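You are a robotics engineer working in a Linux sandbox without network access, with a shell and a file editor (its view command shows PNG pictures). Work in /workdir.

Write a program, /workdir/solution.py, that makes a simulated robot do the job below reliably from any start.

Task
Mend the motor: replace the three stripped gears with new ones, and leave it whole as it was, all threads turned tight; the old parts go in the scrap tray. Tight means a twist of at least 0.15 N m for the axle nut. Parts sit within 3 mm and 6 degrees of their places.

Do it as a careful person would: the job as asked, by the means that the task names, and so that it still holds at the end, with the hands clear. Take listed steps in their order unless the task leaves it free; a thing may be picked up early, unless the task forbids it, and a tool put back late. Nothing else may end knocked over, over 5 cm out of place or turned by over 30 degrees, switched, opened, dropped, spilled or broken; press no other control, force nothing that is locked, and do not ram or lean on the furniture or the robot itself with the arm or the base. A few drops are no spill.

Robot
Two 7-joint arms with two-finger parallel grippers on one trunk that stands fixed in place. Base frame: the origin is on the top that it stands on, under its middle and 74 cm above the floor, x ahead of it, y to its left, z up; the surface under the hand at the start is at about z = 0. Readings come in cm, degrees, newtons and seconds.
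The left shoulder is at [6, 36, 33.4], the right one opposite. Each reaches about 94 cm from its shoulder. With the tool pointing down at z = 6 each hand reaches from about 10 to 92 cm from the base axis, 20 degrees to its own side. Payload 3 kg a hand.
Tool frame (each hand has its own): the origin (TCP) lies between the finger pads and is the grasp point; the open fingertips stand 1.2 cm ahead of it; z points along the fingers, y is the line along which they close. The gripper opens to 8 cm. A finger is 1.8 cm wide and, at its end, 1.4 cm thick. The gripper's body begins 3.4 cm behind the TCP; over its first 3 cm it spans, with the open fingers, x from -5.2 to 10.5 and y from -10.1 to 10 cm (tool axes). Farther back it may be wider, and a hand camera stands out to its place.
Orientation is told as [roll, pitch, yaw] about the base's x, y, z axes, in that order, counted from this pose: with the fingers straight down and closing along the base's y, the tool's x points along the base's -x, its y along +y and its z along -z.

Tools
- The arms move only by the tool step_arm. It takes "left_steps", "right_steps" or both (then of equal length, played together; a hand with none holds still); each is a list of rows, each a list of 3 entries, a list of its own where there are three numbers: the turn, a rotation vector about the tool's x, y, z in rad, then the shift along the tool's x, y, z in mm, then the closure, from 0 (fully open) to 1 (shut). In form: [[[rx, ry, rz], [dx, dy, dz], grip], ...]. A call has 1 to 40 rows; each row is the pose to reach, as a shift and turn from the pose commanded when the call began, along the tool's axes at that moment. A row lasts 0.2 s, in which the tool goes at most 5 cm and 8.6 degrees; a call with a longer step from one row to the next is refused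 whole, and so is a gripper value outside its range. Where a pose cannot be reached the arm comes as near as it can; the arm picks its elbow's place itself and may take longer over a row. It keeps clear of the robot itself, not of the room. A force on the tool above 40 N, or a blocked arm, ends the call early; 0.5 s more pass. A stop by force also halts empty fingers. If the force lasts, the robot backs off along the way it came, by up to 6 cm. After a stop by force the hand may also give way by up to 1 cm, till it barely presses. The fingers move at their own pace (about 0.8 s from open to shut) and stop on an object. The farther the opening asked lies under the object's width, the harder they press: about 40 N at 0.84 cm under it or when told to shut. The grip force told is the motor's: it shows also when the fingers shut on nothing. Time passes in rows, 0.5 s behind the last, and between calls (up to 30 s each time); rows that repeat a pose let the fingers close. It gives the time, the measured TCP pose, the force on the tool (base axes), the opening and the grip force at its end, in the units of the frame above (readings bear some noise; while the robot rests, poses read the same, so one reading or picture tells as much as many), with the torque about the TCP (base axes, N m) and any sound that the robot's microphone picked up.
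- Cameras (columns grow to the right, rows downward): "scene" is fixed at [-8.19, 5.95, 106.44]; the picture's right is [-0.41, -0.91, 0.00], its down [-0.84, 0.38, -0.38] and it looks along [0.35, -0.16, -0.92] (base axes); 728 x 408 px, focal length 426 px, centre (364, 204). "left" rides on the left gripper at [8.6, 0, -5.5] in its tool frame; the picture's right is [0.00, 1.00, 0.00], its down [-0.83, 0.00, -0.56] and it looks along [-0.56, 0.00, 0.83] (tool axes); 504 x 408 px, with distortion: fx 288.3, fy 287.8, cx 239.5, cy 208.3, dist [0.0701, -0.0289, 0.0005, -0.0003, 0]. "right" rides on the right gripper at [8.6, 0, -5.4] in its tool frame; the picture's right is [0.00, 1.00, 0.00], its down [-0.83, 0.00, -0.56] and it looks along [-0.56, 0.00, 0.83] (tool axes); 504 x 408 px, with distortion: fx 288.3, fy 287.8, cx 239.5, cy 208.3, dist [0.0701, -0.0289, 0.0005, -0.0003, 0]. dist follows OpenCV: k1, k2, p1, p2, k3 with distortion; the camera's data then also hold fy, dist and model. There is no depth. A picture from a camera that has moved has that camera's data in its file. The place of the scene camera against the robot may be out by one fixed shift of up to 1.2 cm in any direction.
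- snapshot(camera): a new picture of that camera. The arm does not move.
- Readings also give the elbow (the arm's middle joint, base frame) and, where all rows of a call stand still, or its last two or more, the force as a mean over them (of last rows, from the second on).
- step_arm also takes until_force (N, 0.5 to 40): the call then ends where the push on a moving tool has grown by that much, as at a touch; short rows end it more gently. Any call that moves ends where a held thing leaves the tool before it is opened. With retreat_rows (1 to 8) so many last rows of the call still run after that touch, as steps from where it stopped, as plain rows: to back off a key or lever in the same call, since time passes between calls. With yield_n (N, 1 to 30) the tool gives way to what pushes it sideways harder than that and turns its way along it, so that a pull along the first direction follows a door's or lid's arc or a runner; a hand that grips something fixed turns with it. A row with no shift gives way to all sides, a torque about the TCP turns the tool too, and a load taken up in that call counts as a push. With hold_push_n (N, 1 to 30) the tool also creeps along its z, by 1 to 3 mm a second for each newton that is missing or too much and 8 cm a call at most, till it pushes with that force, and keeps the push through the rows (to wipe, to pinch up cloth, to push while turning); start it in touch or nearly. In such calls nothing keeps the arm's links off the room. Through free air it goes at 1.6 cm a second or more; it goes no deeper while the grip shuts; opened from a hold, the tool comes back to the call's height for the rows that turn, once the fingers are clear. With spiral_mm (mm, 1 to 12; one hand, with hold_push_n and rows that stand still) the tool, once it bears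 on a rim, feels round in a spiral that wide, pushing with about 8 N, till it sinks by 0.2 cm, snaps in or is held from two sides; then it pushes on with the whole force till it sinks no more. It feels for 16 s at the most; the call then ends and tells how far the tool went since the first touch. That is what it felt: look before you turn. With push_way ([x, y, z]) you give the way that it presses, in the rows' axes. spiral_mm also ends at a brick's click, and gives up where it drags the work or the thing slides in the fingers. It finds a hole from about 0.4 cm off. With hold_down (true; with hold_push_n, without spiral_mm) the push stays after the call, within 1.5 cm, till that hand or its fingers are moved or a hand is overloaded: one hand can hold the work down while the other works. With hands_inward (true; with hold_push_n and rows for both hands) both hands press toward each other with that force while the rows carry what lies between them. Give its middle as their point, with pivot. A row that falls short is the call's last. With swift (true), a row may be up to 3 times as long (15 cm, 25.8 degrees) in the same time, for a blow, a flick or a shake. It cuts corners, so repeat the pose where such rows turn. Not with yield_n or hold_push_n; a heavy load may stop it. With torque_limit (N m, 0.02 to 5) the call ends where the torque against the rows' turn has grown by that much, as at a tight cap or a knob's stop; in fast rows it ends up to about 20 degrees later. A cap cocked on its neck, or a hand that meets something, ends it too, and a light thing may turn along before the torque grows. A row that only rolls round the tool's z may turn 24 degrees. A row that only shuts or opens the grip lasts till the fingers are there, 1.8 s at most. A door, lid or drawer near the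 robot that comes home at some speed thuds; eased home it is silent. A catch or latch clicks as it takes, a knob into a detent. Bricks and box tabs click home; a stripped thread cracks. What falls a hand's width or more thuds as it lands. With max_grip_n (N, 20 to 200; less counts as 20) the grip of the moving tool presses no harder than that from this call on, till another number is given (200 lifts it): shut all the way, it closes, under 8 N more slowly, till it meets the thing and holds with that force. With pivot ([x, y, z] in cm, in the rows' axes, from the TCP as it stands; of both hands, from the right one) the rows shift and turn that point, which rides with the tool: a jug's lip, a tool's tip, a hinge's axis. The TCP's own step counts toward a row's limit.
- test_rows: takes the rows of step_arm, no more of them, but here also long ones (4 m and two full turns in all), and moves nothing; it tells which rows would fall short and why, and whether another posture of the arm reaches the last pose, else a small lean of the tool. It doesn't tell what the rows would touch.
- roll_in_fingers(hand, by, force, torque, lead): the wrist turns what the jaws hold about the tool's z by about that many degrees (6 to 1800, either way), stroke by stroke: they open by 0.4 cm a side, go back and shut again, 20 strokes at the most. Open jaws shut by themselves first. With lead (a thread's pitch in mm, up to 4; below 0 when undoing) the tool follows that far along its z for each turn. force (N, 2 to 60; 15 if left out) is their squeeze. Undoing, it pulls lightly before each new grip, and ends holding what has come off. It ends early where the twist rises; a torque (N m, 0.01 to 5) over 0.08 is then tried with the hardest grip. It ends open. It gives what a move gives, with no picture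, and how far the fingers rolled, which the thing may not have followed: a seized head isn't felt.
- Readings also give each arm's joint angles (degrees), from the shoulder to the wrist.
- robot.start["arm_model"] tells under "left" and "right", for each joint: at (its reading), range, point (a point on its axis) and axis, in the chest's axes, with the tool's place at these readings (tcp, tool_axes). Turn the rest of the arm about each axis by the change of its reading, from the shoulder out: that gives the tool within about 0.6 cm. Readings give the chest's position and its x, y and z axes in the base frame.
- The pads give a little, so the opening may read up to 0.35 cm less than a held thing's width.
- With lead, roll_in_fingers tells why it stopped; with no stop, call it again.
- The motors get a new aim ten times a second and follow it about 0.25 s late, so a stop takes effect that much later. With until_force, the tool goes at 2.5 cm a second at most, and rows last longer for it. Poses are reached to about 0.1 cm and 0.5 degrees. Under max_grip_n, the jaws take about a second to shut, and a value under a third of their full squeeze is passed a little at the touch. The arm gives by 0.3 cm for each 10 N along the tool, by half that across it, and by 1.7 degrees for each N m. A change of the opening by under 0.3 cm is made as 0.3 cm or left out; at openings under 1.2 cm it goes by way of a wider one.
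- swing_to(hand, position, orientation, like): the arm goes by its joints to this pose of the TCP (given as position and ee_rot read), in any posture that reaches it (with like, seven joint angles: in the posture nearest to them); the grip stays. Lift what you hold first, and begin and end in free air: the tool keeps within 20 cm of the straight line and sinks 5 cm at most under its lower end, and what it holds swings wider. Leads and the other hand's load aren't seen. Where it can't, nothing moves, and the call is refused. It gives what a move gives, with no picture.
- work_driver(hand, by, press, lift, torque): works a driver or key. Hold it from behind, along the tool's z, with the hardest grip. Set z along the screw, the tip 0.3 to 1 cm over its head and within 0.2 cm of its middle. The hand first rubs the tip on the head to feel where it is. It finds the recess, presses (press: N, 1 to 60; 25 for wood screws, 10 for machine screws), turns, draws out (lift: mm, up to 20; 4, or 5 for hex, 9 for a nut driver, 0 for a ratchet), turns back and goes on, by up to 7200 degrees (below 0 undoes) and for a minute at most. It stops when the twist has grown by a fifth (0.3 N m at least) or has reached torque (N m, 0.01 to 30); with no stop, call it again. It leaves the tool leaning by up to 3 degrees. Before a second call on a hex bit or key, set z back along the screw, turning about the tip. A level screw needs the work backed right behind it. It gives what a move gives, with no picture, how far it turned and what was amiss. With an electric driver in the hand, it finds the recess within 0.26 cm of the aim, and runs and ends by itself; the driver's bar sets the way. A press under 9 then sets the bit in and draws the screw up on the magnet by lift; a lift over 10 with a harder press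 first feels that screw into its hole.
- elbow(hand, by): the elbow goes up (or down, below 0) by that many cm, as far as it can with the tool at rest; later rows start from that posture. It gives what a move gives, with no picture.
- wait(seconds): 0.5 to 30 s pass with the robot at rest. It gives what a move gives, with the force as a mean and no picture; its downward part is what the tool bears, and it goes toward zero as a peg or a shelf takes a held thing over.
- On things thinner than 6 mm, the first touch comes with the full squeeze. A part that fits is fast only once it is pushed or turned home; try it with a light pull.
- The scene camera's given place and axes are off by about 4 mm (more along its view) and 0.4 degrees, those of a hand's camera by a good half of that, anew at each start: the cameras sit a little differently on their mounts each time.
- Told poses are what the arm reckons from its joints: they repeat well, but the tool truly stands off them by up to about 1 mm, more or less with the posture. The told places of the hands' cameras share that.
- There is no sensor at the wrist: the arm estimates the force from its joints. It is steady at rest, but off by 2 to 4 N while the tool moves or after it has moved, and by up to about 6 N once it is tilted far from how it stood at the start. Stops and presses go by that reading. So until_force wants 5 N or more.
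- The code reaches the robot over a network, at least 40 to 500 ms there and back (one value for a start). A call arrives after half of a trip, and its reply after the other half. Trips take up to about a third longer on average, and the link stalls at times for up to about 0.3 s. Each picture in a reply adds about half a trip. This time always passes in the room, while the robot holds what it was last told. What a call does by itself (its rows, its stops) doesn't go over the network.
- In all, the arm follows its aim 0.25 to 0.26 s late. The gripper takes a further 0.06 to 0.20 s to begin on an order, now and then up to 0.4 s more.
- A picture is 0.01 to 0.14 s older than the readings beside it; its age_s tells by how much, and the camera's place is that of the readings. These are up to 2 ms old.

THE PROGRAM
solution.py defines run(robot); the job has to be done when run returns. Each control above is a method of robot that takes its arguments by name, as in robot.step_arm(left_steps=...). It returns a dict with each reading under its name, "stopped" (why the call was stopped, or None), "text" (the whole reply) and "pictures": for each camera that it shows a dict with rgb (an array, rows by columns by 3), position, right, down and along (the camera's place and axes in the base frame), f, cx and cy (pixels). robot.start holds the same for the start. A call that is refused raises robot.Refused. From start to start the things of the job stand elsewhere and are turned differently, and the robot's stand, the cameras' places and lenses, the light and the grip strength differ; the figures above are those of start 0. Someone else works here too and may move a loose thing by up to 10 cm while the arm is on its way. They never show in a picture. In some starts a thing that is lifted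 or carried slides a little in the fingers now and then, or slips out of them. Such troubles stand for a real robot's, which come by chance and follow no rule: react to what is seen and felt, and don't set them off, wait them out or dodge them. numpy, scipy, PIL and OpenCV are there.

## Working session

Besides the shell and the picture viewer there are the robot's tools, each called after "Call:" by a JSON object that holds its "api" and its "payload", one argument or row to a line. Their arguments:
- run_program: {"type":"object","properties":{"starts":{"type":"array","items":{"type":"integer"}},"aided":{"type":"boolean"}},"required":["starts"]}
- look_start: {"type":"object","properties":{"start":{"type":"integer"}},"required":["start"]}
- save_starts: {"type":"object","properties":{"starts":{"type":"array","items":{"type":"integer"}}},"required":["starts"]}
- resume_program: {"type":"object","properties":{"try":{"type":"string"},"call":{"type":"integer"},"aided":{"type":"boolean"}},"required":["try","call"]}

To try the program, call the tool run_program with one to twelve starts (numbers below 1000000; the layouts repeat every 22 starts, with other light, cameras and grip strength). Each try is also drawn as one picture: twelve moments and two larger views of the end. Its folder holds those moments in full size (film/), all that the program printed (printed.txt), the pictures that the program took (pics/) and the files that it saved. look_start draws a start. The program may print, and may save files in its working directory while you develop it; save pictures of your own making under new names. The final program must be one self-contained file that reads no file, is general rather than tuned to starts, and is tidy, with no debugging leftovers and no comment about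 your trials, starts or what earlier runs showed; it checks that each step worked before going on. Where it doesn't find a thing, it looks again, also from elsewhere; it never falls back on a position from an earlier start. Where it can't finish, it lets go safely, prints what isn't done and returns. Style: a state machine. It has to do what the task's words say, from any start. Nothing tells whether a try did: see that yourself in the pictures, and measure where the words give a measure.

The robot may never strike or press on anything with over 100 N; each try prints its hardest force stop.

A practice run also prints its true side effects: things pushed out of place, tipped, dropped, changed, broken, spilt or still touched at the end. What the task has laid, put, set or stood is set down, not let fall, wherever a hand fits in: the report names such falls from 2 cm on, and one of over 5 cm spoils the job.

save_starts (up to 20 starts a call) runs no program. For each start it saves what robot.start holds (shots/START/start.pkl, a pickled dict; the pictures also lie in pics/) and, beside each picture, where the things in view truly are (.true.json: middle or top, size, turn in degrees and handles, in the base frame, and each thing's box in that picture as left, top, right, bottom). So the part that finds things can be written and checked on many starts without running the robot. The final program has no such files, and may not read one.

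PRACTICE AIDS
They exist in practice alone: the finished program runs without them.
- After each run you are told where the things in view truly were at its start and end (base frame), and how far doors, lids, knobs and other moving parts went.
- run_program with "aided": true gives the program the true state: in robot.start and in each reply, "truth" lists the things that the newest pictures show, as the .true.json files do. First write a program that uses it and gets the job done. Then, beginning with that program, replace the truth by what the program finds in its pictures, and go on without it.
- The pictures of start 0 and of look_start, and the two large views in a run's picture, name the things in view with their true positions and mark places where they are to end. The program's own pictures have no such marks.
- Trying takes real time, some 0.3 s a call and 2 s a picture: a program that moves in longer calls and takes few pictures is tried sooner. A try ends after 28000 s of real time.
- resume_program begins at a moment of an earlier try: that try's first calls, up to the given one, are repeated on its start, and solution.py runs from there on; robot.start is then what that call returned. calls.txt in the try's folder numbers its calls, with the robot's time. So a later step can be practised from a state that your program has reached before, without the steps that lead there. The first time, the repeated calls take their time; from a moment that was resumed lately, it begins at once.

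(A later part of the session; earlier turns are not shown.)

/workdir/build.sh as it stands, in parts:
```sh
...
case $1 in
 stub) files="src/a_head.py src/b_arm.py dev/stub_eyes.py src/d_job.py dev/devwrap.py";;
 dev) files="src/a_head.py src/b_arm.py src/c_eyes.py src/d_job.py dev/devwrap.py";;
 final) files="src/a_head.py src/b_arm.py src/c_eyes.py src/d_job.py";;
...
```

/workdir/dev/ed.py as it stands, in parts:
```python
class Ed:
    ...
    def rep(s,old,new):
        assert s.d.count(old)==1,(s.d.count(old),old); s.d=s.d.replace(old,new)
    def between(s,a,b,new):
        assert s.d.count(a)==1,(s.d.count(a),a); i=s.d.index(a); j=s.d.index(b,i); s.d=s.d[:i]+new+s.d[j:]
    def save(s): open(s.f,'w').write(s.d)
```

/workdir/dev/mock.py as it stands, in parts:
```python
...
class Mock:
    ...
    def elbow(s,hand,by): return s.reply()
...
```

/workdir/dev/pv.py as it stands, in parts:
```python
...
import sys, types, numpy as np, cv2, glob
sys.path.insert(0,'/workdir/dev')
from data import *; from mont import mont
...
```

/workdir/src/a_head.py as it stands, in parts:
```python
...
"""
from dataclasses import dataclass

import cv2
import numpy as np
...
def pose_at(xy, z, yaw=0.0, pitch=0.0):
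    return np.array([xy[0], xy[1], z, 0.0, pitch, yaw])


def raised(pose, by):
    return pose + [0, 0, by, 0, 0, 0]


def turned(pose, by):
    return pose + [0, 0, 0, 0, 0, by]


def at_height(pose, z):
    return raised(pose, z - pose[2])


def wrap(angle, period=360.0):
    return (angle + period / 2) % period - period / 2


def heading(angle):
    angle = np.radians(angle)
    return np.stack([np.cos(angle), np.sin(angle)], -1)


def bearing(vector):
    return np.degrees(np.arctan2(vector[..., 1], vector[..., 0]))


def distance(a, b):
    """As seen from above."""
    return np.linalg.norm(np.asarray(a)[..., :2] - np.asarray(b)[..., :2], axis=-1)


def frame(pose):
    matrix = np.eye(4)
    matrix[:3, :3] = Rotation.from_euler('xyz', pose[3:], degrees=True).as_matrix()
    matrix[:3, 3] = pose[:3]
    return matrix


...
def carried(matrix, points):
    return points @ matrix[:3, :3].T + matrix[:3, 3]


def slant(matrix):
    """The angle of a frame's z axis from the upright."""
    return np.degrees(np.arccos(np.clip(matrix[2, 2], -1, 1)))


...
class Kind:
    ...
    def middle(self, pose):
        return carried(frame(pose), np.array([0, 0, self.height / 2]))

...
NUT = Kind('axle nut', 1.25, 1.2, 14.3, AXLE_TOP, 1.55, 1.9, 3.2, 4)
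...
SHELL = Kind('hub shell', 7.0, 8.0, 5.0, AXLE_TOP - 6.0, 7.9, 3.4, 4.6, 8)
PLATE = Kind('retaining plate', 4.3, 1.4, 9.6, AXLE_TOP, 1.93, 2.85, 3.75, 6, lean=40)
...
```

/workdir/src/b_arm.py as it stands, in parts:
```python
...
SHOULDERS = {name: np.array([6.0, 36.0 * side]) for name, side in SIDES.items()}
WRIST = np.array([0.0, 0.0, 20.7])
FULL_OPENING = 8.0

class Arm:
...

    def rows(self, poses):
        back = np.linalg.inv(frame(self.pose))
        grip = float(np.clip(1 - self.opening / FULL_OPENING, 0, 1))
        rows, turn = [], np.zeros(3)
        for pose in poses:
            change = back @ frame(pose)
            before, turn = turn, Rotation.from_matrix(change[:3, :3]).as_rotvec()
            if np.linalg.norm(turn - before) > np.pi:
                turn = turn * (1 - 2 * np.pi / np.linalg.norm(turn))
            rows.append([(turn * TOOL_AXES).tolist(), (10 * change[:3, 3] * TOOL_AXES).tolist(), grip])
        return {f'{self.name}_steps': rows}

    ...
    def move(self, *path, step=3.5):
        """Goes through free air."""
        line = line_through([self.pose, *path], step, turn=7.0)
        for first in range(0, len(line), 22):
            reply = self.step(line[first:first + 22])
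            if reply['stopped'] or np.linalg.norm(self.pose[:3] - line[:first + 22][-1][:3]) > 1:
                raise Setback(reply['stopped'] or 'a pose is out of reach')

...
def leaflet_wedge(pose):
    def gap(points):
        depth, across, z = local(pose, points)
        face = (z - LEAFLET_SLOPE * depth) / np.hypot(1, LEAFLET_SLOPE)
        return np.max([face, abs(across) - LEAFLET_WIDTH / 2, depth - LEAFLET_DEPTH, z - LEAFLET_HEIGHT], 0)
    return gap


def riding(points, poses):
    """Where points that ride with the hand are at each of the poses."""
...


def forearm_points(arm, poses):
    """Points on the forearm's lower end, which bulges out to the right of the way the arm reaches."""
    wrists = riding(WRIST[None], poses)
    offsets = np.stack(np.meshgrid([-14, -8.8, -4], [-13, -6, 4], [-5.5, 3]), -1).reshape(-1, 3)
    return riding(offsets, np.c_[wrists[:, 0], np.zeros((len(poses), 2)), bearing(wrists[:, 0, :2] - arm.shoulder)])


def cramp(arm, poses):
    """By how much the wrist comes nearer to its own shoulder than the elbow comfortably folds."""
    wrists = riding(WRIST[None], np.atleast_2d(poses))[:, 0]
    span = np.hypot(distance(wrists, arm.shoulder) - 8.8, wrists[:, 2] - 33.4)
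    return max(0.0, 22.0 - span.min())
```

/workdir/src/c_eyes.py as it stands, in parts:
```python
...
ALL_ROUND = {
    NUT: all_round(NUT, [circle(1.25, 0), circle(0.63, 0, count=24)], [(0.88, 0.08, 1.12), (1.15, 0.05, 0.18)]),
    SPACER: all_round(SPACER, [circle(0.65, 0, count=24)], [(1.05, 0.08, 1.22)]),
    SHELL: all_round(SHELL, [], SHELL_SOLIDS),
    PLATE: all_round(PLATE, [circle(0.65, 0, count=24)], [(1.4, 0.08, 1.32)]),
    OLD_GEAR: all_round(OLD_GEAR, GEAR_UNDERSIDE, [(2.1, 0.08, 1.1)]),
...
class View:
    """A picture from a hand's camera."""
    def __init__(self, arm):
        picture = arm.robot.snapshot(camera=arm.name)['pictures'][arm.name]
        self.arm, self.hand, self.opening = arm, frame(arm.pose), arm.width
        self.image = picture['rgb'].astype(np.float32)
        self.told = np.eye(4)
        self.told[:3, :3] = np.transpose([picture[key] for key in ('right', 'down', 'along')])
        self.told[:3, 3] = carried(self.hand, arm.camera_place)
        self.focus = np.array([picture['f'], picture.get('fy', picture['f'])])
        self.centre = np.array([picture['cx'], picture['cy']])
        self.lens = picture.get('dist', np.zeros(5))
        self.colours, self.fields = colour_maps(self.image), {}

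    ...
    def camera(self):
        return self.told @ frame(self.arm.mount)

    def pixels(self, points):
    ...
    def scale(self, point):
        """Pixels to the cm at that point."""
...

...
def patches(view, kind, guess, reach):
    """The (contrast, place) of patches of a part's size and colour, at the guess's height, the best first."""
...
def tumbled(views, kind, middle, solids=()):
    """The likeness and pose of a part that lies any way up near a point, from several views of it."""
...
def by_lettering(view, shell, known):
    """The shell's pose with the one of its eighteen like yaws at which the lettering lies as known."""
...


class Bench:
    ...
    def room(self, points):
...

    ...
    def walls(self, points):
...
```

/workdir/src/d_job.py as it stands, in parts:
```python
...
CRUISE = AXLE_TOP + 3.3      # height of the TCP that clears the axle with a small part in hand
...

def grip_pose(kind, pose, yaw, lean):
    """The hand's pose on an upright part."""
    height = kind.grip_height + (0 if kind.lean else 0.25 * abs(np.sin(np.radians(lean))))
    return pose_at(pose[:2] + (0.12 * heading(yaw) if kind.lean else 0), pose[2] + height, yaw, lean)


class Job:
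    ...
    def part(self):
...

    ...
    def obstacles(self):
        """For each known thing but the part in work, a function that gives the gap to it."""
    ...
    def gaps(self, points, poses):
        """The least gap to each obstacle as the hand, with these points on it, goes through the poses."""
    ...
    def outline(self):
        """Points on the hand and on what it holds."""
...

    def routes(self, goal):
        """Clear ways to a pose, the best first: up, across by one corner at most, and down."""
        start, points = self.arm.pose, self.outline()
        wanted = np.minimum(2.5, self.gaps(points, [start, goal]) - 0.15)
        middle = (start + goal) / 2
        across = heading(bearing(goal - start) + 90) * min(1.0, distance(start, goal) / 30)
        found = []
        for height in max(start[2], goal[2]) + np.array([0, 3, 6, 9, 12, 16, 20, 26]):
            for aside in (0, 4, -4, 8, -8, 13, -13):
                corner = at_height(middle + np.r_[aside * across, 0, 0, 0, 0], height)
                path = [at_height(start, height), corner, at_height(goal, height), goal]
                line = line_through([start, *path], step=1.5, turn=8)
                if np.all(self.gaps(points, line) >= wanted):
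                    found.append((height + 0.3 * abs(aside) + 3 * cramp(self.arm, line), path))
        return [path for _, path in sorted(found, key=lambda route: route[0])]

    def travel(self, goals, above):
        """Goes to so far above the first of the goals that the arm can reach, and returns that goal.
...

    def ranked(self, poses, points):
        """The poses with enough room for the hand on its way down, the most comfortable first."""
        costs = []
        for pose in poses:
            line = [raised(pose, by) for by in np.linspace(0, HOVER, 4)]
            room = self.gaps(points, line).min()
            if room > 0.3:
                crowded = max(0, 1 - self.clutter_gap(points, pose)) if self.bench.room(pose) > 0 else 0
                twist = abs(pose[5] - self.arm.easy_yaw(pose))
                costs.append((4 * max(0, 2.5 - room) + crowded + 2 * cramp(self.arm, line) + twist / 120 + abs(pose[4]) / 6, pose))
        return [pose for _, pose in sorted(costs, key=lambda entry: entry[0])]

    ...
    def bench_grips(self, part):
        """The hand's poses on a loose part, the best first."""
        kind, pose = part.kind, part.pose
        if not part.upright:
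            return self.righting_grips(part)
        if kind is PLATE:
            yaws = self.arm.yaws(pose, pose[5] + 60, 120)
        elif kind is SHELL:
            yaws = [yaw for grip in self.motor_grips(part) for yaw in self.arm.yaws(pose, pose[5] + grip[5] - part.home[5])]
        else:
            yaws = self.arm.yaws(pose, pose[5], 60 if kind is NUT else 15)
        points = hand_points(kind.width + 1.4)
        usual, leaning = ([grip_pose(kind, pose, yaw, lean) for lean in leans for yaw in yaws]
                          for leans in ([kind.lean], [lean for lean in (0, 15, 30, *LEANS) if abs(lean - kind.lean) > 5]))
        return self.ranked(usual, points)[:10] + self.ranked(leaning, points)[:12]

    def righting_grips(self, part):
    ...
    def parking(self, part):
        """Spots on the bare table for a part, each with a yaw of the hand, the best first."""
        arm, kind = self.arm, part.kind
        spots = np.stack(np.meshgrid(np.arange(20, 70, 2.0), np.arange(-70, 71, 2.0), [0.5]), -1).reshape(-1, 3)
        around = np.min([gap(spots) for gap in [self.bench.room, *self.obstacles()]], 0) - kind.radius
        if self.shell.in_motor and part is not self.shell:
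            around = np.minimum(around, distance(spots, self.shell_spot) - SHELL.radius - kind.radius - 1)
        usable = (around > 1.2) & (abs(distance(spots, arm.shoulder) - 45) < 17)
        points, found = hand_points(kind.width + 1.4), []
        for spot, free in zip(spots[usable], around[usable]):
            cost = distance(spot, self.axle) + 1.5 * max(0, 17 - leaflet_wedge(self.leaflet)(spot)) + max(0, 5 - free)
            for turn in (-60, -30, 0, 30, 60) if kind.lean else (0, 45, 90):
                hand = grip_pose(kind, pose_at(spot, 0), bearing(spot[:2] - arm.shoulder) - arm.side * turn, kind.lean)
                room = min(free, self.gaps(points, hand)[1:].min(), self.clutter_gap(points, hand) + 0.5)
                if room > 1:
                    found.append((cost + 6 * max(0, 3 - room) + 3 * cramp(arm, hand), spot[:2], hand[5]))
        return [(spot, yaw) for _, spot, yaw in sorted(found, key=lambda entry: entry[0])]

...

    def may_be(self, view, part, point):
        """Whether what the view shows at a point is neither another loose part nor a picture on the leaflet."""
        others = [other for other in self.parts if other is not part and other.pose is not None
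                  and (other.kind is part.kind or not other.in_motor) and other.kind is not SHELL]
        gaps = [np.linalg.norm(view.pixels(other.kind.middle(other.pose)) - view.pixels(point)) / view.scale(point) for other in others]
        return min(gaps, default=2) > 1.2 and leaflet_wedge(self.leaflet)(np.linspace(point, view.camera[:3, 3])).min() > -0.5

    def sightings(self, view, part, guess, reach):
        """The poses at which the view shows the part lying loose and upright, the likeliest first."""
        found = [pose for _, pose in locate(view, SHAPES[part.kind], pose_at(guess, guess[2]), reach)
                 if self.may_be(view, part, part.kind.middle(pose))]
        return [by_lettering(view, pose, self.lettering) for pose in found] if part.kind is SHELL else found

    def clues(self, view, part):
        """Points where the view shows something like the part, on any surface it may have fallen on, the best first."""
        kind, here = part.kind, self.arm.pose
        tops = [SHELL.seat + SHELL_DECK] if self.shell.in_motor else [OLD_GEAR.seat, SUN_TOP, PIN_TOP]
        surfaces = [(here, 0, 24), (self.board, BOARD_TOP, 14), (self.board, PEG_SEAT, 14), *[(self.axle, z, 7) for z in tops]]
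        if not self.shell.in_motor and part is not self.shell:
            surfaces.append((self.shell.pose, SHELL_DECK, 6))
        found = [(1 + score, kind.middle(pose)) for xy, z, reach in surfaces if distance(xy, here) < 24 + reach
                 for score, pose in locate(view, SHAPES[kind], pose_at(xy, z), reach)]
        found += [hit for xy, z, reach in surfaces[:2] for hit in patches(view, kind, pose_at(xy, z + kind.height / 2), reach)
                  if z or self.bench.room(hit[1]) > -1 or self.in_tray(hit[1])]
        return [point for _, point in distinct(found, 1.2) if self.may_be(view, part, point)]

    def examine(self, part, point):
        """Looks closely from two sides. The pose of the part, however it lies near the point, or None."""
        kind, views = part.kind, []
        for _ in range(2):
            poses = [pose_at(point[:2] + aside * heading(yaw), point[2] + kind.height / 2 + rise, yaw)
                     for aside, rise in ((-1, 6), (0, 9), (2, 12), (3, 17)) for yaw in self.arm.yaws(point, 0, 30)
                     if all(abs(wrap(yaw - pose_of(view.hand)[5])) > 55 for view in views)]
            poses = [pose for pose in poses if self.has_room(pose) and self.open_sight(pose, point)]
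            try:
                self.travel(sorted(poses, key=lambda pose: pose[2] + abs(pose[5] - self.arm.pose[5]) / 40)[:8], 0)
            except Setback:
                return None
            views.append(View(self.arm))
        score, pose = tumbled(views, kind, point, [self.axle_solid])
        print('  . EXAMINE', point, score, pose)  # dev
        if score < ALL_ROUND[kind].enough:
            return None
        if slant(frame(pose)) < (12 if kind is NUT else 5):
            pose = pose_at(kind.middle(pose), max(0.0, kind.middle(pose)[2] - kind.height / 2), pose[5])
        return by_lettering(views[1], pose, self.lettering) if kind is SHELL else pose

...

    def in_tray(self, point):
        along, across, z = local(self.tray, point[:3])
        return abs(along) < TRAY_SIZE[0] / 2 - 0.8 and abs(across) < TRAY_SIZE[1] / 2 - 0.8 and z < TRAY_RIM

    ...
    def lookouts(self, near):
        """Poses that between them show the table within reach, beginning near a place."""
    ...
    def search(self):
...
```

```bash
cd /workdir && sed -n 381,730p src/d_job.py; cat dev/devwrap.py; cat dev/sum.sh dev/lg.sh dev/ed.py dev/tr.py
```

```text
            seen = self.seen_in_motor(self.plate, self.look_from(self.axle + 2 * heading(yaw + 180), yaw, CRUISE + 1))
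            if seen is not None:
                break
        else:
            self.plate.home = None
            raise Setback('retaining plate not found')
        self.plate.home = self.plate.pose = pose_at(self.axle, PLATE.seat, seen[5])
        for old, new in zip(self.old, self.new):
            outward = 180 + wrap(seen[5] - 180, 120) + 120 * old.pin
            old.home = old.pose = new.home = pose_at(self.axle + PIN_CIRCLE * heading(outward), OLD_GEAR.seat, outward)
        print('  . GEARING', seen)  # dev
        return self.next_move

    # ------------------------------------------------ states: taking a part

    def next_move(self):
        if self.shell_spot is None:
            return self.find_motor if self.axle is None else self.survey
        if not self.moves:
            return self.finish
        if self.part.home is None:
            return self.inspect_gearing
        return self.reach_into_motor if self.part.in_motor else self.reach_for_loose_part

    def reach_into_motor(self):
        part = self.part
        self.arm.opening = part.kind.opening
        grips = [raised(grip, part.pose[2] - part.kind.seat) for grip in self.motor_grips(part)]
        self.grip = self.travel(grips, lambda grip: max(CRUISE - grip[2], 2.5))
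        return self.grasp

    def reach_for_loose_part(self):
        part, kind = self.part, self.part.kind
        self.arm.opening = kind.width + (1.4 if part.upright else 1.8)
        self.grip = self.travel(self.bench_grips(part), HOVER)
        if not part.upright:
            return self.grasp
        seen = self.sightings(View(self.arm), part, part.pose, 12)
        if not seen:
            return self.search
        before, part.pose = part.pose, min(seen, key=lambda pose: distance(pose, part.pose))
        turn = {NUT: wrap(part.pose[5] - before[5], 60), PLATE: wrap(part.pose[5] - before[5], 120),
                SHELL: wrap(part.pose[5] - before[5])}.get(kind, 0)
        if distance(part.pose, before) > 1.5 or abs(turn) > 8:
            print('MOVED', kind.name, before, part.pose)  # dev
            self.setbacks += 1
            return self.reach_for_loose_part
        self.grip = grip_pose(kind, part.pose, self.grip[5] + turn, self.grip[4])
        return self.grasp

    def lookouts(self, near):
        """Poses that between them show the table within reach, beginning near a place."""
        spots = [np.array([x, self.axle[1] + aside]) for x in (8, 28, 56) for aside in range(-54, 55, 18)]
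        spots = sorted((spot for spot in spots if distance(spot, self.arm.shoulder) < 80), key=lambda spot: distance(spot, near))
        for turn in (0, 180):
            for spot in [near[:2], *spots]:
                easy = self.arm.easy_yaw(spot) + turn
                poses = [pose_at(spot - 3 * heading(yaw), z, yaw) for z in (22, 30, 38)
                         for off in (40 * self.arm.side, 0, -40 * self.arm.side) for yaw in self.arm.yaws(spot, easy + off)]
                yield [pose for pose in poses if self.has_room(pose)][:3]

    def search(self):
        part = self.part
        self.arm.opening = FULL_OPENING
        self.setbacks += 1
        if distance(part.pose, self.axle) < 9:
            for yaw in -self.arm.side * np.array([120, 210, 30]):
                seen = self.seen_in_motor(part, self.look_from(self.axle, yaw, CRUISE + 2))
                if seen is not None:
                    print('FOUND in motor', seen)  # dev
                    part.pose, part.in_motor = seen, True
                    return self.move_done if self.destination == self.fit and self.sits(part, seen) else self.next_move
        examined = []
        for poses in self.lookouts(part.pose):
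            try:
                self.travel(poses, 0)
            except Setback:
                continue
            for point in self.clues(View(self.arm), part)[:3]:
                if all(np.linalg.norm(point - other) > 1 for other in examined):
                    examined.append(point)
                    seen = self.examine(part, point)
                    if seen is not None:
                        print('FOUND', seen)  # dev
                        part.pose = seen
                        scrapped = self.destination == self.scrap and self.in_tray(part.kind.middle(seen))
                        return self.move_done if scrapped else self.reach_for_loose_part
        self.setbacks += PATIENCE // 2
        raise Setback(f'{part.kind.name} not found')

    def grasp(self):
        arm, part = self.arm, self.part
        arm.move(raised(self.grip, 2.2), step=1.5)
        if arm.feel_to(self.grip, step=0.3) and arm.pose[2] > self.grip[2] + 0.25:
            raise Setback('the fingers met something')
        if part.kind is NUT and part.in_motor:
            return self.unscrew
        arm.set_opening(0)
        if abs(arm.width - part.kind.width) > (0.3 if part.upright else 0.7):
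            raise Setback('the fingers did not close on the part')
        return self.lift

    def unscrew(self):
        for _ in range(6):
            stop = self.arm.roll(-1080)
            self.part.pose = pose_at(self.axle, self.arm.pose[2] - NUT.grip_height, self.arm.pose[5])
            if 'come off' in stop:
                return self.lift
        raise Setback('the nut does not come off')

    def lift(self):
        arm, part, kind = self.arm, self.part, self.part.kind
        self.held = np.linalg.inv(frame(arm.pose)) @ frame(part.pose)
        unscrewed = kind is NUT and part.in_motor
        rise = AXLE_TOP + 1.5 - part.pose[2] if part.in_motor else 5
        part.in_motor = False
        arm.move(raised(arm.pose, 2.5), step=0.5)
        arm.move(raised(arm.pose, max(rise - 2.5, 0.5)), step=1.5)
        if unscrewed:
            arm.unwind()
        return self.carry

    def carry(self):
        self.measure_held()
        if self.destination == self.fit and abs(slant(self.held) - self.part.kind.lean) > self.part.kind.leeway:
            self.setbacks += 1
            return self.set_aside
        return self.destination

    # ------------------------------------------------ states: placing a part

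    def hand_for(self, pose, yaw_near):
        """The hand's pose that puts the held part at a pose."""
        return pose_of(frame(pose) @ np.linalg.inv(self.held), yaw_near)

    def hand_with_yaw(self, xy, z, yaw):
        """The hand's pose, near a yaw, that holds the part level at a place."""
        up = self.held[:3, 2]
        hand = np.r_[0, 0, 0, np.degrees(np.arctan2([up[1], -up[0]], [max(up[2], 0.5), up[2]])), yaw]
        hand[:3] = np.r_[xy[:2], z] - (frame(hand) @ self.held)[:3, 3]
        return hand

    def setting_down(self, xy, z, yaw, tip=0.0):
        """The hand's pose with the part on a surface, as near to level, or to the given tip, as the hand can lean."""
        hand = self.hand_with_yaw(xy, z, yaw)
        hand[4] = np.clip(hand[4] + tip, LEANS[0] - 1, LEANS[1] + 1)
        low = self.outline()
        return raised(hand, z - carried(frame(hand), low[low[:, 2] < 3])[:, 2].min())

    def put_down(self, pose):
        self.arm.move(raised(pose, 3.4), step=1.5)
        self.arm.feel_to(raised(pose, 1.0), step=0.3)
        for _ in range(2):
            self.arm.feel_to(raised(pose, -0.5), step=0.12, force=6)
            if self.arm.pose[2] < pose[2] + 0.3:
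                return self.let_go(HOVER)
        raise Setback('something lies in the way')

    def let_go(self, rise):
        arm, part = self.arm, self.part
        part.pose, self.held = pose_of(frame(arm.pose) @ self.held), None
        arm.set_opening(part.kind.opening)
        arm.move(raised(arm.pose, rise), step=1.5)

    def set_aside(self):
        part = self.part
        yaw = self.travel([self.setting_down(spot, 0, yaw) for spot, yaw in self.parking(part)[:30:3]], HOVER)[5]
        spot = pose_of(frame(self.arm.pose) @ self.held)
        self.measure_held()
        self.put_down(self.setting_down(spot, 0, yaw))
        seen = self.sightings(View(self.arm), part, at_height(part.pose, 0), 3) if slant(frame(part.pose)) < 12 else None
        if not seen:
            return self.search
        part.pose = seen[0]
        return self.move_done if self.destination == self.set_aside else self.next_move

    @property
    def scrapped(self):
        return [gear for gear in self.old if not gear.in_motor and gear is not self.part]

    def follow_tray(self, view):
        """Looks at the tray again. True if it has been moved, and with it what it holds."""
        found = locate(view, TRAY, self.tray, 12, turn=45)
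        if not found or (distance(found[0][1], self.tray) < 1.2 and abs(found[0][1][5] - self.tray[5]) < 6):
            return False
        shift, self.tray = frame(found[0][1]) @ np.linalg.inv(frame(self.tray)), found[0][1]
        print('TRAY MOVED', self.tray)  # dev
        for gear in self.scrapped:
            gear.pose = pose_of(shift @ frame(gear.pose))
        return True

    def scrap(self):
        arm, part = self.arm, self.part
        spots = [carried(frame(self.tray), np.array([along, across, 0]))[:2]
                 for along in np.linspace(-6.6, 6.6, 7) for across in (-3.1, 0, 3.1)]
        spots = [spot for spot in spots if all(distance(spot, gear.pose) > 4.8 for gear in self.scrapped)]
        poses = [self.setting_down(spot, TRAY_FLOOR, yaw, tip)
                 for spot in sorted(spots, key=lambda spot: -distance(spot, arm.shoulder))[:6]
                 for yaw in arm.yaws(spot, 0, 15) for tip in (0, 12, 24)]
        pose = self.travel(self.ranked(poses, hand_points(OLD_GEAR.opening))[:20], 14)
        if self.follow_tray(View(arm)):
            self.setbacks += 1
            return self.scrap
        self.put_down(pose)
        view = View(arm)
        seen = self.sightings(view, part, at_height(part.pose, TRAY_FLOOR), 3)
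        if not seen:
            return self.search
        part.pose = seen[0]
        around = part.pose[:3] + circle(2.6, 0)[:, :3]
        if view.coloured('red', around[view.shows(around)]).mean() < 0.4:
            raise Setback('the gear does not lie in the tray')
        return self.move_done

    def seat_pose(self, yaw):
        """The hand's pose, near a yaw, that holds the part in its place in the motor."""
        kind, home = self.part.kind, self.part.home
        hand = self.hand_with_yaw(home, kind.seat, yaw)
        if kind in (NUT, SPACER):
            return hand
        natural = pose_of(frame(hand) @ self.held)[5]
        turn = wrap(home[5] - natural, 360 if kind is SHELL else SHAPES[kind].period)
        return self.hand_for(pose_at(home, kind.seat, natural + turn), yaw + turn)

    def fit(self):
        arm, part, kind = self.arm, self.part, self.part.kind
        goal = self.travel([self.seat_pose(grip[5]) for grip in self.motor_grips(part)], AXLE_TOP + 1.8 - kind.seat)
        self.measure_held()
        goal = self.seat_pose(goal[5])
        entry = raised(goal, kind.entry - kind.seat)
        arm.move(raised(entry, 1.2), step=1.5)
        arm.move(raised(entry, 0.4), step=0.4)
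        arm.feel_to(raised(entry, -0.6), step=0.1)
        if arm.pose[2] > entry[2] - (0.15 if kind is NUT else 0.35):
            print('SPIRAL', kind.name, arm.pose - entry)  # dev
            arm.step([arm.pose] * 3, hold_push_n=8, spiral_mm=4)
            if arm.pose[2] > entry[2] - 0.15:
                raise Setback('the bore does not find its post')
        if kind is NUT:
            return self.screw_on
        twists = {NEW_GEAR: (2.5, -2.5, 5, -5, 6.7), SHELL: (1, -1, 2, -2), PLATE: (2, -2, 4, -4)}.get(kind, (0, 0))
        for twist in (0, *twists):
            if twist:
                print('TWIST', kind.name, twist, arm.pose - goal)  # dev
                arm.move(at_height(turned(goal, twist), arm.pose[2] + 0.25), step=0.2)
            arm.feel_to(raised(turned(goal, twist), -0.1), step=0.2, force=8)
            if arm.pose[2] < goal[2] + 0.45:
                break
        else:
            raise Setback('it does not go home')
        print('  . FIT', kind.name, arm.pose - goal)  # dev
        part.in_motor = True
        self.let_go(CRUISE - arm.pose[2])
        return self.check_seat

    def screw_on(self):
        arm, nut = self.arm, self.nut
        self.held, nut.in_motor = None, True
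        for _ in range(6):
            stop = arm.roll(1080, torque=NUT_TORQUE)
            print('  . ROLL', stop, arm.pose[2])  # dev
            if 'twist' in stop:
                break
        nut.pose = pose_at(self.axle, arm.pose[2] - NUT.grip_height)
        arm.opening = NUT.opening
        arm.move(at_height(arm.pose, CRUISE + 1), step=1.5)
        arm.unwind()
        if 'twist' not in stop:
            raise Setback('the nut does not come tight')
        return self.check_seat

    def check_seat(self):
        part = self.part
        for turn in (0, 40, -40, 80):
            yaw = self.arm.pose[5] if not turn else -120 * self.arm.side + turn
            upright = not turn and abs(self.arm.pose[4]) < 20
            seen = self.seen_in_motor(part, None if upright else self.look_from(self.axle, yaw, CRUISE + 1))
            if seen is not None:
                print('  . SEAT', part.kind.name, seen - part.home)  # dev
                part.pose = seen
                if self.sits(part, seen):
                    return self.move_done
        if seen is None:
            part.in_motor = False
            return self.search
        raise Setback('it does not sit in its place')

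    # ------------------------------------------------ states: setbacks and the end

    def rise_clear(self):
        arm = self.arm
        below = arm.pose[2] - pose_of(frame(arm.pose) @ self.held)[2] if self.held is not None else 1.5
        height = AXLE_TOP + 1.8 + below if self.axle is None or distance(arm.pose, self.axle) < 12 else HOVER + 2 + below
        if arm.pose[2] < height:
            arm.move(at_height(arm.pose, height), step=1.0)

    def recover(self):
        arm = self.arm
        View(arm)  # dev
        if self.held is None and arm.opening == 0:
            arm.set_opening(self.part.kind.opening)
        self.rise_clear()
        if self.setbacks > 2:
            arm.read(self.robot.elbow(hand=arm.name, by=15))
        if self.held is not None:
            return self.carry
        return self.search if self.shell_spot is not None and self.moves and not self.part.in_motor else self.next_move

    def give_up(self):
        """Puts down what the hand holds and withdraws."""
        self.attempt(self.rise_clear)
        if self.held is not None:
            self.attempt(self.set_aside)
        self.attempt(self.withdraw)
        print('Not done:', ', '.join(f'{move.__name__} {part.kind.name}' for part, move in self.moves) or 'the last check')
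        return None

    def withdraw(self):
        if self.held is not None:
            self.arm.feel_to(raised(self.arm.pose, -carried(frame(self.arm.pose), self.outline())[:, 2].min()))
            self.let_go(HOVER)
        self.arm.move(raised(self.arm.pose, max(0.0, CRUISE + 5 - self.arm.pose[2])))

    def finish(self):
        """Looks once more whether the old gears still lie in the tray, and leaves the hand clear of everything."""
        if not self.checked:
            self.checked = True
            self.travel(next(poses for poses in self.lookouts(self.tray) if poses), 0)
            view = View(self.arm)
            self.follow_tray(view)
            self.moves = [(gear, self.scrap) for gear in self.old
                          if not self.sightings(view, gear, at_height(gear.pose, TRAY_FLOOR), 2)]
            if self.moves:
                print('RECHECK', len(self.moves))  # dev
                return self.search
        self.withdraw()
        print('The motor is mended.')
        return None


def run(robot):
    Job(robot).run()


# ---- development wrapper
import pickle as _pk, time as _tm, sys as _sys, traceback as _tb
_CHAOS = 0.75
_ONLY = None
_SEED = 0
def _job():
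    fr = _sys._getframe(1); last = None
    while fr is not None:
        if fr.f_code.co_name == 'attempt': return fr.f_locals['self'], last
        last = fr.f_code.co_name; fr = fr.f_back
    return None, ''
class _Log:
    def chaos(self, kw):
        job, state = _job()
        if not _CHAOS or job is None or job.held is None or len(kw) > 1 or state not in ('lift', 'set_aside', 'scrap', 'fit'): return False
        key = list(kw)[0]; rows = kw[key]; move = len(job.moves)
        if move not in self.plan:
            self.plan[move] = int(self.rng.integers(3, 36)) if self.rng.random() < _CHAOS and (_ONLY is None or job.part.kind.name in _ONLY) else 10 ** 6
        if rows[0][2] < 1 or len(rows) < 2: return False
        k = self.plan[move]; self.plan[move] -= len(rows)
        if k >= len(rows): return False
        self.plan[move] = 10 ** 6
        g = 1 - (job.arm.width + 1.2) / 8
        kw[key] = rows[:k] + [[r[0], r[1], g] for r in rows[k:k + 3]]
        return True
    def __init__(self, robot):
        self.plan = {}; self.rng = np.random.default_rng(int(robot.start['pictures']['scene']['rgb'].sum()) + _SEED)
        self._r = robot; self.start = robot.start; self.Refused = robot.Refused; self.last = dict(robot.start); self.n = 0; self.k = 0; self.t0 = _tm.time()
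    def __getattr__(self, name):
        f = getattr(self._r, name)
        def call(**kw):
            drop = name == 'step_arm' and self.chaos(kw)
            r = f(**kw); self.n += 1
            if drop:
                r = dict(f(**{list(kw)[0]: [[[0, 0, 0], [0, 0, 0], 1]]})); r['stopped'] = 'CHAOS the held thing left the tool'; self.n += 1
                print('CHAOS drop')
            if name == 'test_rows':
                t = r['text']
                if 'every row' not in t: print('   test:', t[:150].replace('\n', ' '))
                return r
            self.last.update(r)
            if name == 'snapshot':
                cam = kw['camera']; p = dict(r['pictures'][cam]); p['truth'] = r.get('truth'); p['cam'] = cam
                if cam != 'scene':
                    p['tcp'] = self.last[cam + '_position']; p['ee'] = self.last[cam + '_ee_rot']; p['width'] = self.last[cam + '_grip_width']; p['squeeze'] = self.last[cam + '_grip_force']
                job, p['state'] = _job()
                p['part'] = job.moves[0][0].kind.name if job is not None and job.moves else ''
                tag = f"s{self.k:03d}_{p['state']}_{p['part'].split(' ')[0]}"; self.k += 1
                rgb = p.pop('rgb'); _pk.dump(p, open(tag + '.pkl', 'wb')); cv2.imwrite(tag + '.png', rgb[..., ::-1])
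                print('   pic', tag, f'(call {self.n})')
                return r
            hand = kw.get('hand') or ('left' if 'left_steps' in kw else 'right' if 'right_steps' in kw else None)
            msg = ' '.join(str(r[hand + '_' + k]).replace(' ', '') for k in ('position', 'ee_rot', 'force', 'grip_width', 'joint angles')) if hand else ''
            std = ('t:', 'chest', 'taken', 'head pan', 'stopped') + tuple(h + k for h in ('left', 'right') for k in ('_position', '_ee_rot', '_force:', '_mean', '_torque', '_grip_', '_joint', '_elbow', ' joints allow'))
            extra = [l for l in r['text'].split('\n') if not l.startswith(std)]
            stop = (r['stopped'] or '').replace('the force on the tool changed by as much as was asked', 'touch').split('; the commanded')[0]
            print('  #', self.n, r.get('t'), f'r{_tm.time() - self.t0:.0f}', name if name != 'step_arm' else '', {k: v for k, v in kw.items() if 'steps' not in k and k not in ('hand', 'like', 'position', 'orientation')} or '', msg, 'STOP ' + stop if stop else '', extra or '')
            return r
        return call
_run = run
def run(robot):
    np.set_printoptions(precision=2, suppress=True, linewidth=200)
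    t = _tm.time(); out = _sys.stdout; _sys.stdout = open('log.txt', 'w', buffering=1)
    try: _run(_Log(robot))
    except Exception: _tb.print_exc(file=_sys.stdout)
    print('real seconds', round(_tm.time() - t))
    _sys.stdout.close(); _sys.stdout = out
    lines = [l[:140] for l in open('log.txt').read().split('\n') if l and not l.startswith(('  #', '   pic', '   test', 'STATE', '  .'))]
    print('\n'.join(lines[-4:]))
#!/bin/bash
# sum.sh runprefix : the notable lines of each log
for d in runs/$1*; do echo "== $d $(grep -c '^STATE' $d/log.txt) states, t=$(grep '^  # ' $d/log.txt | tail -1 | awk '{print $3}')"; awk '/^STATE/{s=$2" "$3} /^  # /{n=$2} !/^(  #|   pic|   test|STATE|  \.|SPIRAL)/{print "  ["n" "s"] "$0}' $d/log.txt | sed 's/np.float64//g' | cut -c1-${2:-170}; done
#!/bin/bash
# lg.sh run from to
awk -v a=$2 -v b=$3 '/^  # /{n=$2} n>=a && n<=b' runs/$1/log.txt | grep -v '^   test' | sed "s/{'until_force': \([0-9]*\)}/uf\1/; s/stopped in row//; s/ (left hand)//; s/ (right hand)//; s/np.float64//g; s/\\['stops so far.*//" | cut -c1-${4:-170}
class Ed:
    def __init__(s,f): s.f='/workdir/src/'+f; s.d=open(s.f).read()
    def rep(s,old,new):
        assert s.d.count(old)==1,(s.d.count(old),old); s.d=s.d.replace(old,new)
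    def between(s,a,b,new):
        assert s.d.count(a)==1,(s.d.count(a),a); i=s.d.index(a); j=s.d.index(b,i); s.d=s.d[:i]+new+s.d[j:]
    def save(s): open(s.f,'w').write(s.d)
import sys,glob,pickle
d=sys.argv[1]; names=sys.argv[2:]
for f in sorted(glob.glob(d+'/s*.pkl')):
    p=pickle.load(open(f,'rb'))
    print(f.split('/')[-1][:-4], [ (t['name'][:6],[round(x,2) for x in t.get('centre',t.get('top'))],round(t.get('yaw',0),1),round(t.get('tilt',0),1)) for t in (p['truth'] or []) if any(n in t['name'] for n in names)])
```

```bash
cd /workdir && dev/sum.sh 026 150 | head -120
```

```text
== runs/026_start147 62 states, t=1928.5
  [38 set_aside axle] CHAOS drop
  [42 set_aside axle] set_aside: the part has left the fingers
  [46 search axle] FOUND in motor [14.99  1.98 15.36 -0.01 -0.    3.64]
  [77 set_aside spacer] CHAOS drop
  [81 set_aside spacer] set_aside: the part has left the fingers
  [85 search spacer] FOUND in motor [14.97  1.99 13.13 -0.01 -0.   10.13]
  [112 set_aside hub] CHAOS drop
  [116 set_aside hub] set_aside: the part has left the fingers
  [133 search hub] FOUND [38.14 32.8   0.01  0.    0.   37.21]
  [163 set_aside retaining] CHAOS drop
  [167 set_aside retaining] set_aside: the part has left the fingers
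  [423 search retaining] search: retaining plate not found
  [703 search retaining] search: retaining plate not found
  [706 withdraw retaining] Not done: set_aside retaining plate, scrap stripped gear, scrap stripped gear, scrap stripped gear, fit new gear, fit new g
  [706 withdraw retaining] real seconds 2876
== runs/026_start148 49 states, t=842.5
  [25 survey axle] survey: the pictures of the motor do not agree
  [56 lift axle] CHAOS drop
  [58 lift axle] lift: the part has left the fingers
  [62 search axle] FOUND in motor [15.02 -7.96 15.37  0.02  0.01 17.97]
  [91 set_aside spacer] CHAOS drop
  [95 set_aside spacer] set_aside: the part has left the fingers
  [105 search spacer] FOUND [  22.69    4.03    0.      0.      0.   -160.37]
  [114 set_aside spacer] set_aside: no way leads there
  [195 set_aside hub] CHAOS drop
  [199 set_aside hub] set_aside: the part has left the fingers
  [343 search hub] search: hub shell not found
  [544 search hub] search: hub shell not found
  [546 withdraw hub] Not done: set_aside hub shell, set_aside retaining plate, scrap stripped gear, scrap stripped gear, scrap stripped gear, fit new 
  [546 withdraw hub] real seconds 1557
== runs/026_start149 36 states, t=836.0
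  [37 set_aside axle] CHAOS drop
  [41 set_aside axle] set_aside: the part has left the fingers
  [51 search axle] FOUND [  26.03   -0.01    0.03    0.      0.   -105.13]
  [96 set_aside hub] CHAOS drop
  [100 set_aside hub] set_aside: the part has left the fingers
  [214 search hub] search: hub shell not found
  [369 search hub] search: hub shell not found
  [371 withdraw hub] Not done: set_aside hub shell, set_aside retaining plate, scrap stripped gear, scrap stripped gear, scrap stripped gear, fit new 
  [371 withdraw hub] real seconds 1446
== runs/026_start150 18 states, t=449.6
  [38 set_aside axle] CHAOS drop
  [42 set_aside axle] set_aside: the part has left the fingers
  [73 search axle] FOUND [ 27.34 -42.72   0.64  35.14 -40.59  42.79]
  [78 reach_for_loose_part axle] reach_for_loose_part: a pose is out of reach
  [81 search axle] search: axle nut not found
  [309 search axle] search: axle nut not found
  [535 withdraw axle] withdraw: a pose is out of reach
  [535 withdraw axle] Not done: set_aside axle nut, set_aside spacer, set_aside hub shell, set_aside retaining plate, scrap stripped gear, scrap strip
  [535 withdraw axle] real seconds 1046
```

```bash
cd /workdir && rm -rf src_v3 && cp -r src src_v3 && cat > /tmp/e1.py <<'EOF'
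import sys; sys.path.insert(0,'/workdir/dev')
from ed import Ed
b=Ed('b_arm.py')
b.between("def cramp(arm, poses):", "    wrists = riding(WRIST[None], np.atleast_2d", '''def cramp(arm, poses):
    """By how much the wrist comes nearer to its own shoulder, or goes farther from it, than suits the elbow."""
''')
b.rep('''    span = np.hypot(distance(wrists, arm.shoulder) - 8.8, wrists[:, 2] - 33.4)
    return max(0.0, 22.0 - span.min())''','''    span = np.hypot(distance(wrists, arm.shoulder) - FOREARM_BULGE, wrists[:, 2] - SHOULDER_HEIGHT)
    return max(0.0, SPANS[0] - span.min(), span.max() - SPANS[1])''')
b.rep('''WRIST = np.array([0.0, 0.0, 20.7])
''','''SHOULDER_HEIGHT, FOREARM_BULGE = 33.4, 8.8
SPANS = (22.0, 68.5)        # the range between shoulder and wrist, less the bulge
WRIST = np.array([0.0, 0.0, 20.7])
''')
b.rep('''    def rows(self, poses):''','''    def drawn_in(self, pose):
        """The pose, moved toward the shoulder as far as the arm's length asks."""
        wrist = carried(frame(pose), WRIST)
        reach = FOREARM_BULGE + np.sqrt(max(SPANS[1] ** 2 - (wrist[2] - SHOULDER_HEIGHT) ** 2, 0))
        inward = heading(bearing(self.shoulder - wrist[:2]))
        return pose + np.r_[max(distance(wrist, self.shoulder) - reach, 0) * inward, 0, 0, 0, 0]

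    def rows(self, poses):''')
b.rep("np.meshgrid([-14, -8.8, -4],","np.meshgrid([-14, -FOREARM_BULGE, -4],")
b.save()

d=Ed('d_job.py')
d.rep('''                path = [at_height(start, height), corner, at_height(goal, height), goal]
''','''                path = [*map(self.arm.drawn_in, (at_height(start, height), corner, at_height(goal, height))), goal]
''')
d.rep('''    def ranked(self, poses, points):''','''    def viewpoints(self, point, aways, earlier=()):
        """The hand's poses that show a point from so far away and from another side than the earlier views, the best first."""
        arm, points, costs = self.arm, self.outline(), []
        yaws = [yaw for yaw in arm.yaws(point, 0, 30) if all(abs(wrap(yaw - other)) > 55 for other in earlier)]
        for away, lean, yaw in product(aways, (0, 25), yaws):
            pose = pose_at([0, 0], 0, yaw, lean)
            pose[:3] = point - carried(frame(pose), np.array([0.5, 0, -away]))
            if self.gaps(points, pose).min() > 2 and (pose[0] < 40 or self.bench.walls(riding(points, pose[None])).min() > 0):
                sight = np.linspace(carried(frame(pose), arm.camera_place), point, 60)
                sight = sight[np.linalg.norm(sight - point, axis=1) > 1.2]
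                blocked = min(gap(sight).min() for gap in self.obstacles()) < -0.1
                costs.append((away + lean / 5 + abs(yaw - arm.pose[5]) / 40 + 3 * cramp(arm, pose) + 20 * blocked, pose))
        return cheapest_first(costs)

    def look_at(self, point, aways, earlier=()):
        self.travel(self.viewpoints(point, aways, earlier)[:10], 0)
        return View(self.arm)

    def ranked(self, poses, points):''')
d.rep("return [pose for _, pose in sorted(costs, key=lambda entry: entry[0])]","return cheapest_first(costs)")
d.rep("return [path for _, path in sorted(found, key=lambda route: route[0])]","return cheapest_first(found)")
d.rep('''cramp(arm, hand), spot[:2], hand[5]))
        return [(spot, yaw) for _, spot, yaw in sorted(found, key=lambda entry: entry[0])]''','''cramp(arm, hand), (spot[:2], hand[5])))
        return cheapest_first(found)''')
d.rep('''def grip_pose(kind, pose, yaw, lean):''','''def cheapest_first(options):
    return [option for _, option in sorted(options, key=lambda entry: entry[0])]


def grip_pose(kind, pose, yaw, lean):''')
d.rep('''        return self.ranked(usual, points)[:10] + self.ranked(leaning, points)[:12]
''','''        askew = [turned(grip, by) for grip in usual + leaning for by in (-15, 15)] if kind is NUT else []
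        return [grip for grips in (usual, leaning, askew) for grip in self.ranked(grips, points)[:10]]
''')
d.between("    def may_be(self, view, part, point):","    def sightings(self",'''    def may_be(self, view, part, point):
        """Whether what the view shows at a point is neither another part nor a picture on the leaflet."""
        for other in self.parts:
            if other is not part and other.pose is not None and other.kind is not SHELL and (other.kind is part.kind or not other.in_motor):
                gap = np.linalg.norm(view.pixels(other.kind.middle(other.pose)) - view.pixels(point)) / view.scale(point)
                if gap < np.clip(0.8 * other.kind.radius, 1.2, 1.7):
                    return False
        return point[2] > 0 and leaflet_wedge(self.leaflet)(np.linspace(point, view.camera[:3, 3])).min() > -0.5

''')
d.rep('''        found += [hit for xy, z, reach in surfaces[:2] for hit in patches(view, kind, pose_at(xy, z + kind.height / 2), reach)
                  if z or self.bench.room(hit[1]) > -1 or self.in_tray(hit[1])]
''','''        if kind not in (SHELL, PLATE):
            found += [hit for xy, z, reach in surfaces[:2] for hit in patches(view, kind, pose_at(xy, z + kind.height / 2), reach)
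                      if z or self.bench.room(hit[1]) > -1 or self.in_tray(hit[1])]
''')
d.between("        kind, views = part.kind, []\n","    def in_tray(self",'''        kind, views = part.kind, []
        for _ in range(2):
            try:
                views.append(self.look_at(point, kind.height / 2 + np.array([6, 9, 12, 17]), [view.yaw for view in views]))
            except Setback:
                return None
        score, pose = tumbled(views, kind, point, [self.axle_solid])
        print('  . EXAMINE', point, score, pose)  # dev
        if score < ALL_ROUND[kind].enough or not all(self.may_be(view, part, kind.middle(pose)) for view in views):
            return None
        if slant(frame(pose)) < (12 if kind is NUT else 5):
            pose = pose_at(kind.middle(pose), max(0.0, kind.middle(pose)[2] - kind.height / 2), pose[5])
        return by_lettering(views[1], pose, self.lettering) if kind is SHELL else pose

''')
d.between("    def lookouts(self, near):","    def search(self):",'''    def sweep(self, near):
        """Views that between them show the table within reach from two sides, beginning near a place."""
        spots = [np.array([x, self.axle[1] + aside, 0]) for x in (10, 30, 56) for aside in range(-54, 55, 18)]
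        spots = [(distance(spot, near), spot) for spot in spots if distance(spot, self.arm.shoulder) < 80]
        spots = [(spot, []) for spot in [np.r_[near[:2], 0], *cheapest_first(spots)]]
        for spot, yaws in spots[:1] + spots + spots[1:]:
            try:
                view = self.look_at(spot, (22, 30, 38), yaws)
            except Setback:
                continue
            yaws.append(view.yaw)
            yield view

''')
d.rep('''        for poses in self.lookouts(part.pose):
            try:
                self.travel(poses, 0)
            except Setback:
                continue
            for point in self.clues(View(self.arm), part)[:3]:''','''        for view in self.sweep(part.pose):
            for point in self.clues(view, part)[:3]:''')
d.rep('''            self.travel(next(poses for poses in self.lookouts(self.tray) if poses), 0)
            view = View(self.arm)
''','''            view = self.look_at(self.tray[:3], (22, 30, 38))
''')
d.rep("self.arm.move(raised(self.arm.pose, max(0.0, CRUISE + 5 - self.arm.pose[2])))","self.arm.move(self.arm.drawn_in(at_height(self.arm.pose, max(self.arm.pose[2], CRUISE + 5))))")
d.rep("arm.move(at_height(arm.pose, height), step=1.0)","arm.move(arm.drawn_in(at_height(arm.pose, height)), step=1.0)")
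d.save()

c=Ed('c_eyes.py')
c.rep("self.arm, self.hand, self.opening = arm, frame(arm.pose), arm.width","self.arm, self.hand, self.yaw, self.opening = arm, frame(arm.pose), arm.pose[5], arm.width")
c.save()
a=Ed('a_head.py')
a.rep("from dataclasses import dataclass\n","from dataclasses import dataclass\nfrom itertools import product\n")
a.save()
EOF
python /tmp/e1.py && ./build.sh dev && cat dev/t2.py | head -40; cat dev/t7.py; cat dev/data.py; ls runs/026_start148 | head -20
```

```text
import sys,time; sys.path.insert(0,'dev')
from pv import *
ARM={}
def arm(run):
    if run not in ARM:
        a=FakeArm(); vs=[a.view(pic(run,k)) for k in (4,5,6)]; T=truths(vs[0].p,S.SHELL)[0]
        a.motor=S.refine(vs,S.CLOSED_MOTOR,T,[1,1,.01,.01,.01,1],reaches=(6,4,3,2,2,1.5),with_mount=True); ARM[run]=a
    return ARM[run]
K={k.name:k for k in S.SHAPES}
if __name__=='__main__':
  for run in ['023_start120','023_start100','023_start101','023_start107']:
    a=arm(run)
    for f in sorted(glob.glob(f'runs/{run}/s*.pkl')):
        p=load(f)
        if p['state'] not in('set_aside','reach_for_loose_part'): continue
        k=K[p['part']]; v=a.view(p); TT=truths(p,k)
        if not TT: continue
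        T=min(TT,key=lambda t:S.distance(t,p['tcp'])); t=time.time()
        g=S.pose_at(T[:2]+[1.3,-2],0 if T[2]<1.5 else 2.3)
        r=S.locate(v,S.SHAPES[k],g,12); 
        if k is S.NUT: T[5]+=30
        print(run[-3:],f.split('/')[-1][:4],k.name[:6],[(round(float(s),2),round(float(S.distance(q,T)),1)) for s,q in r[:4]],(r[0][1]-T)[:2] if r else '',round(S.wrap(r[0][1][5]-T[5],S.SHAPES[k].period or 1),1) if r else '',round(time.time()-t,1))
import sys,time; sys.path.insert(0,'dev')
from pv import *
import os
for run in sorted(os.listdir('runs')):
    if run[:3] not in sys.argv[1:]: continue
    ks=(4,5,6)
    a=FakeArm(); close=[a.view(pic(run,k)) for k in ks]; wide=a.view(pic(run,1))
    T=truths(close[0].p,S.SHELL)[0]
    h=S.calibrate(close,S.CLOSED_MOTOR,S.pose_at(T[:2]+[0.7,-0.8],5)); m1=a.mount.copy()
    h2=S.refine([*close,wide],S.CLOSED_MOTOR,h,S.LYING,with_mount=True)
    print(run,(h-T)[:2],(h2-T)[:2],round(S.wrap(h2[5]-T[5],20),2),m1,a.mount,np.array([S.likeness(v,S.CLOSED_MOTOR,h2) for v in close+[wide]]))
import pickle, cv2, numpy as np, glob
def load(f):
    f=f[:-4] if f.endswith(('.png','.pkl')) else f
    p=pickle.load(open(f+'.pkl','rb')); p['rgb']=cv2.imread(f+'.png')[...,::-1].copy(); p['file']=f; return p
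def pic(run,k): return load(glob.glob(f'/workdir/runs/{run}/s{k:03d}_*.pkl')[0])
def proj(p,P):
    Q=np.asarray(P,float)-np.array(p['position']); d=Q@np.array(p['along']); x=Q@np.array(p['right'])/d; y=Q@np.array(p['down'])/d
    k1,k2,p1,p2,k3=p['dist']; r=x*x+y*y; g=1+k1*r+k2*r*r
    return np.stack([p['cx']+p['f']*(x*g+2*p1*x*y+p2*(r+2*x*x)),p['cy']+p['fy']*(y*g+p1*(r+2*y*y)+2*p2*x*y)],-1)
def crop(p,P,half,out=660,gamma=0.7):
    u,v=proj(p,P); s=out/(2*half)
    M=np.array([[s,0,out/2-s*u],[0,s,out/2-s*v]])
    im=cv2.warpAffine(p['rgb'][...,::-1].copy(),M,(out,out),flags=cv2.INTER_CUBIC)
    return (255*(im/255.)**gamma).astype('u1'),M
def thing(p,name,near=None):
    c=[t for t in p['truth'] if t['name']==name]
    if near is not None: c.sort(key=lambda t:np.linalg.norm(np.array(t['centre'])-near))
    return c[0] if c else None
calls.txt
film
film.png
log.txt
pics
printed.txt
s000_find_motor_axle.pkl
s000_find_motor_axle.png
s001_survey_axle.pkl
s001_survey_axle.png
s002_survey_axle.pkl
s002_survey_axle.png
s003_survey_axle.pkl
s003_survey_axle.png
s004_survey_axle.pkl
s004_survey_axle.png
s005_survey_axle.pkl
s005_survey_axle.png
s006_survey_axle.pkl
s006_survey_axle.png
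```

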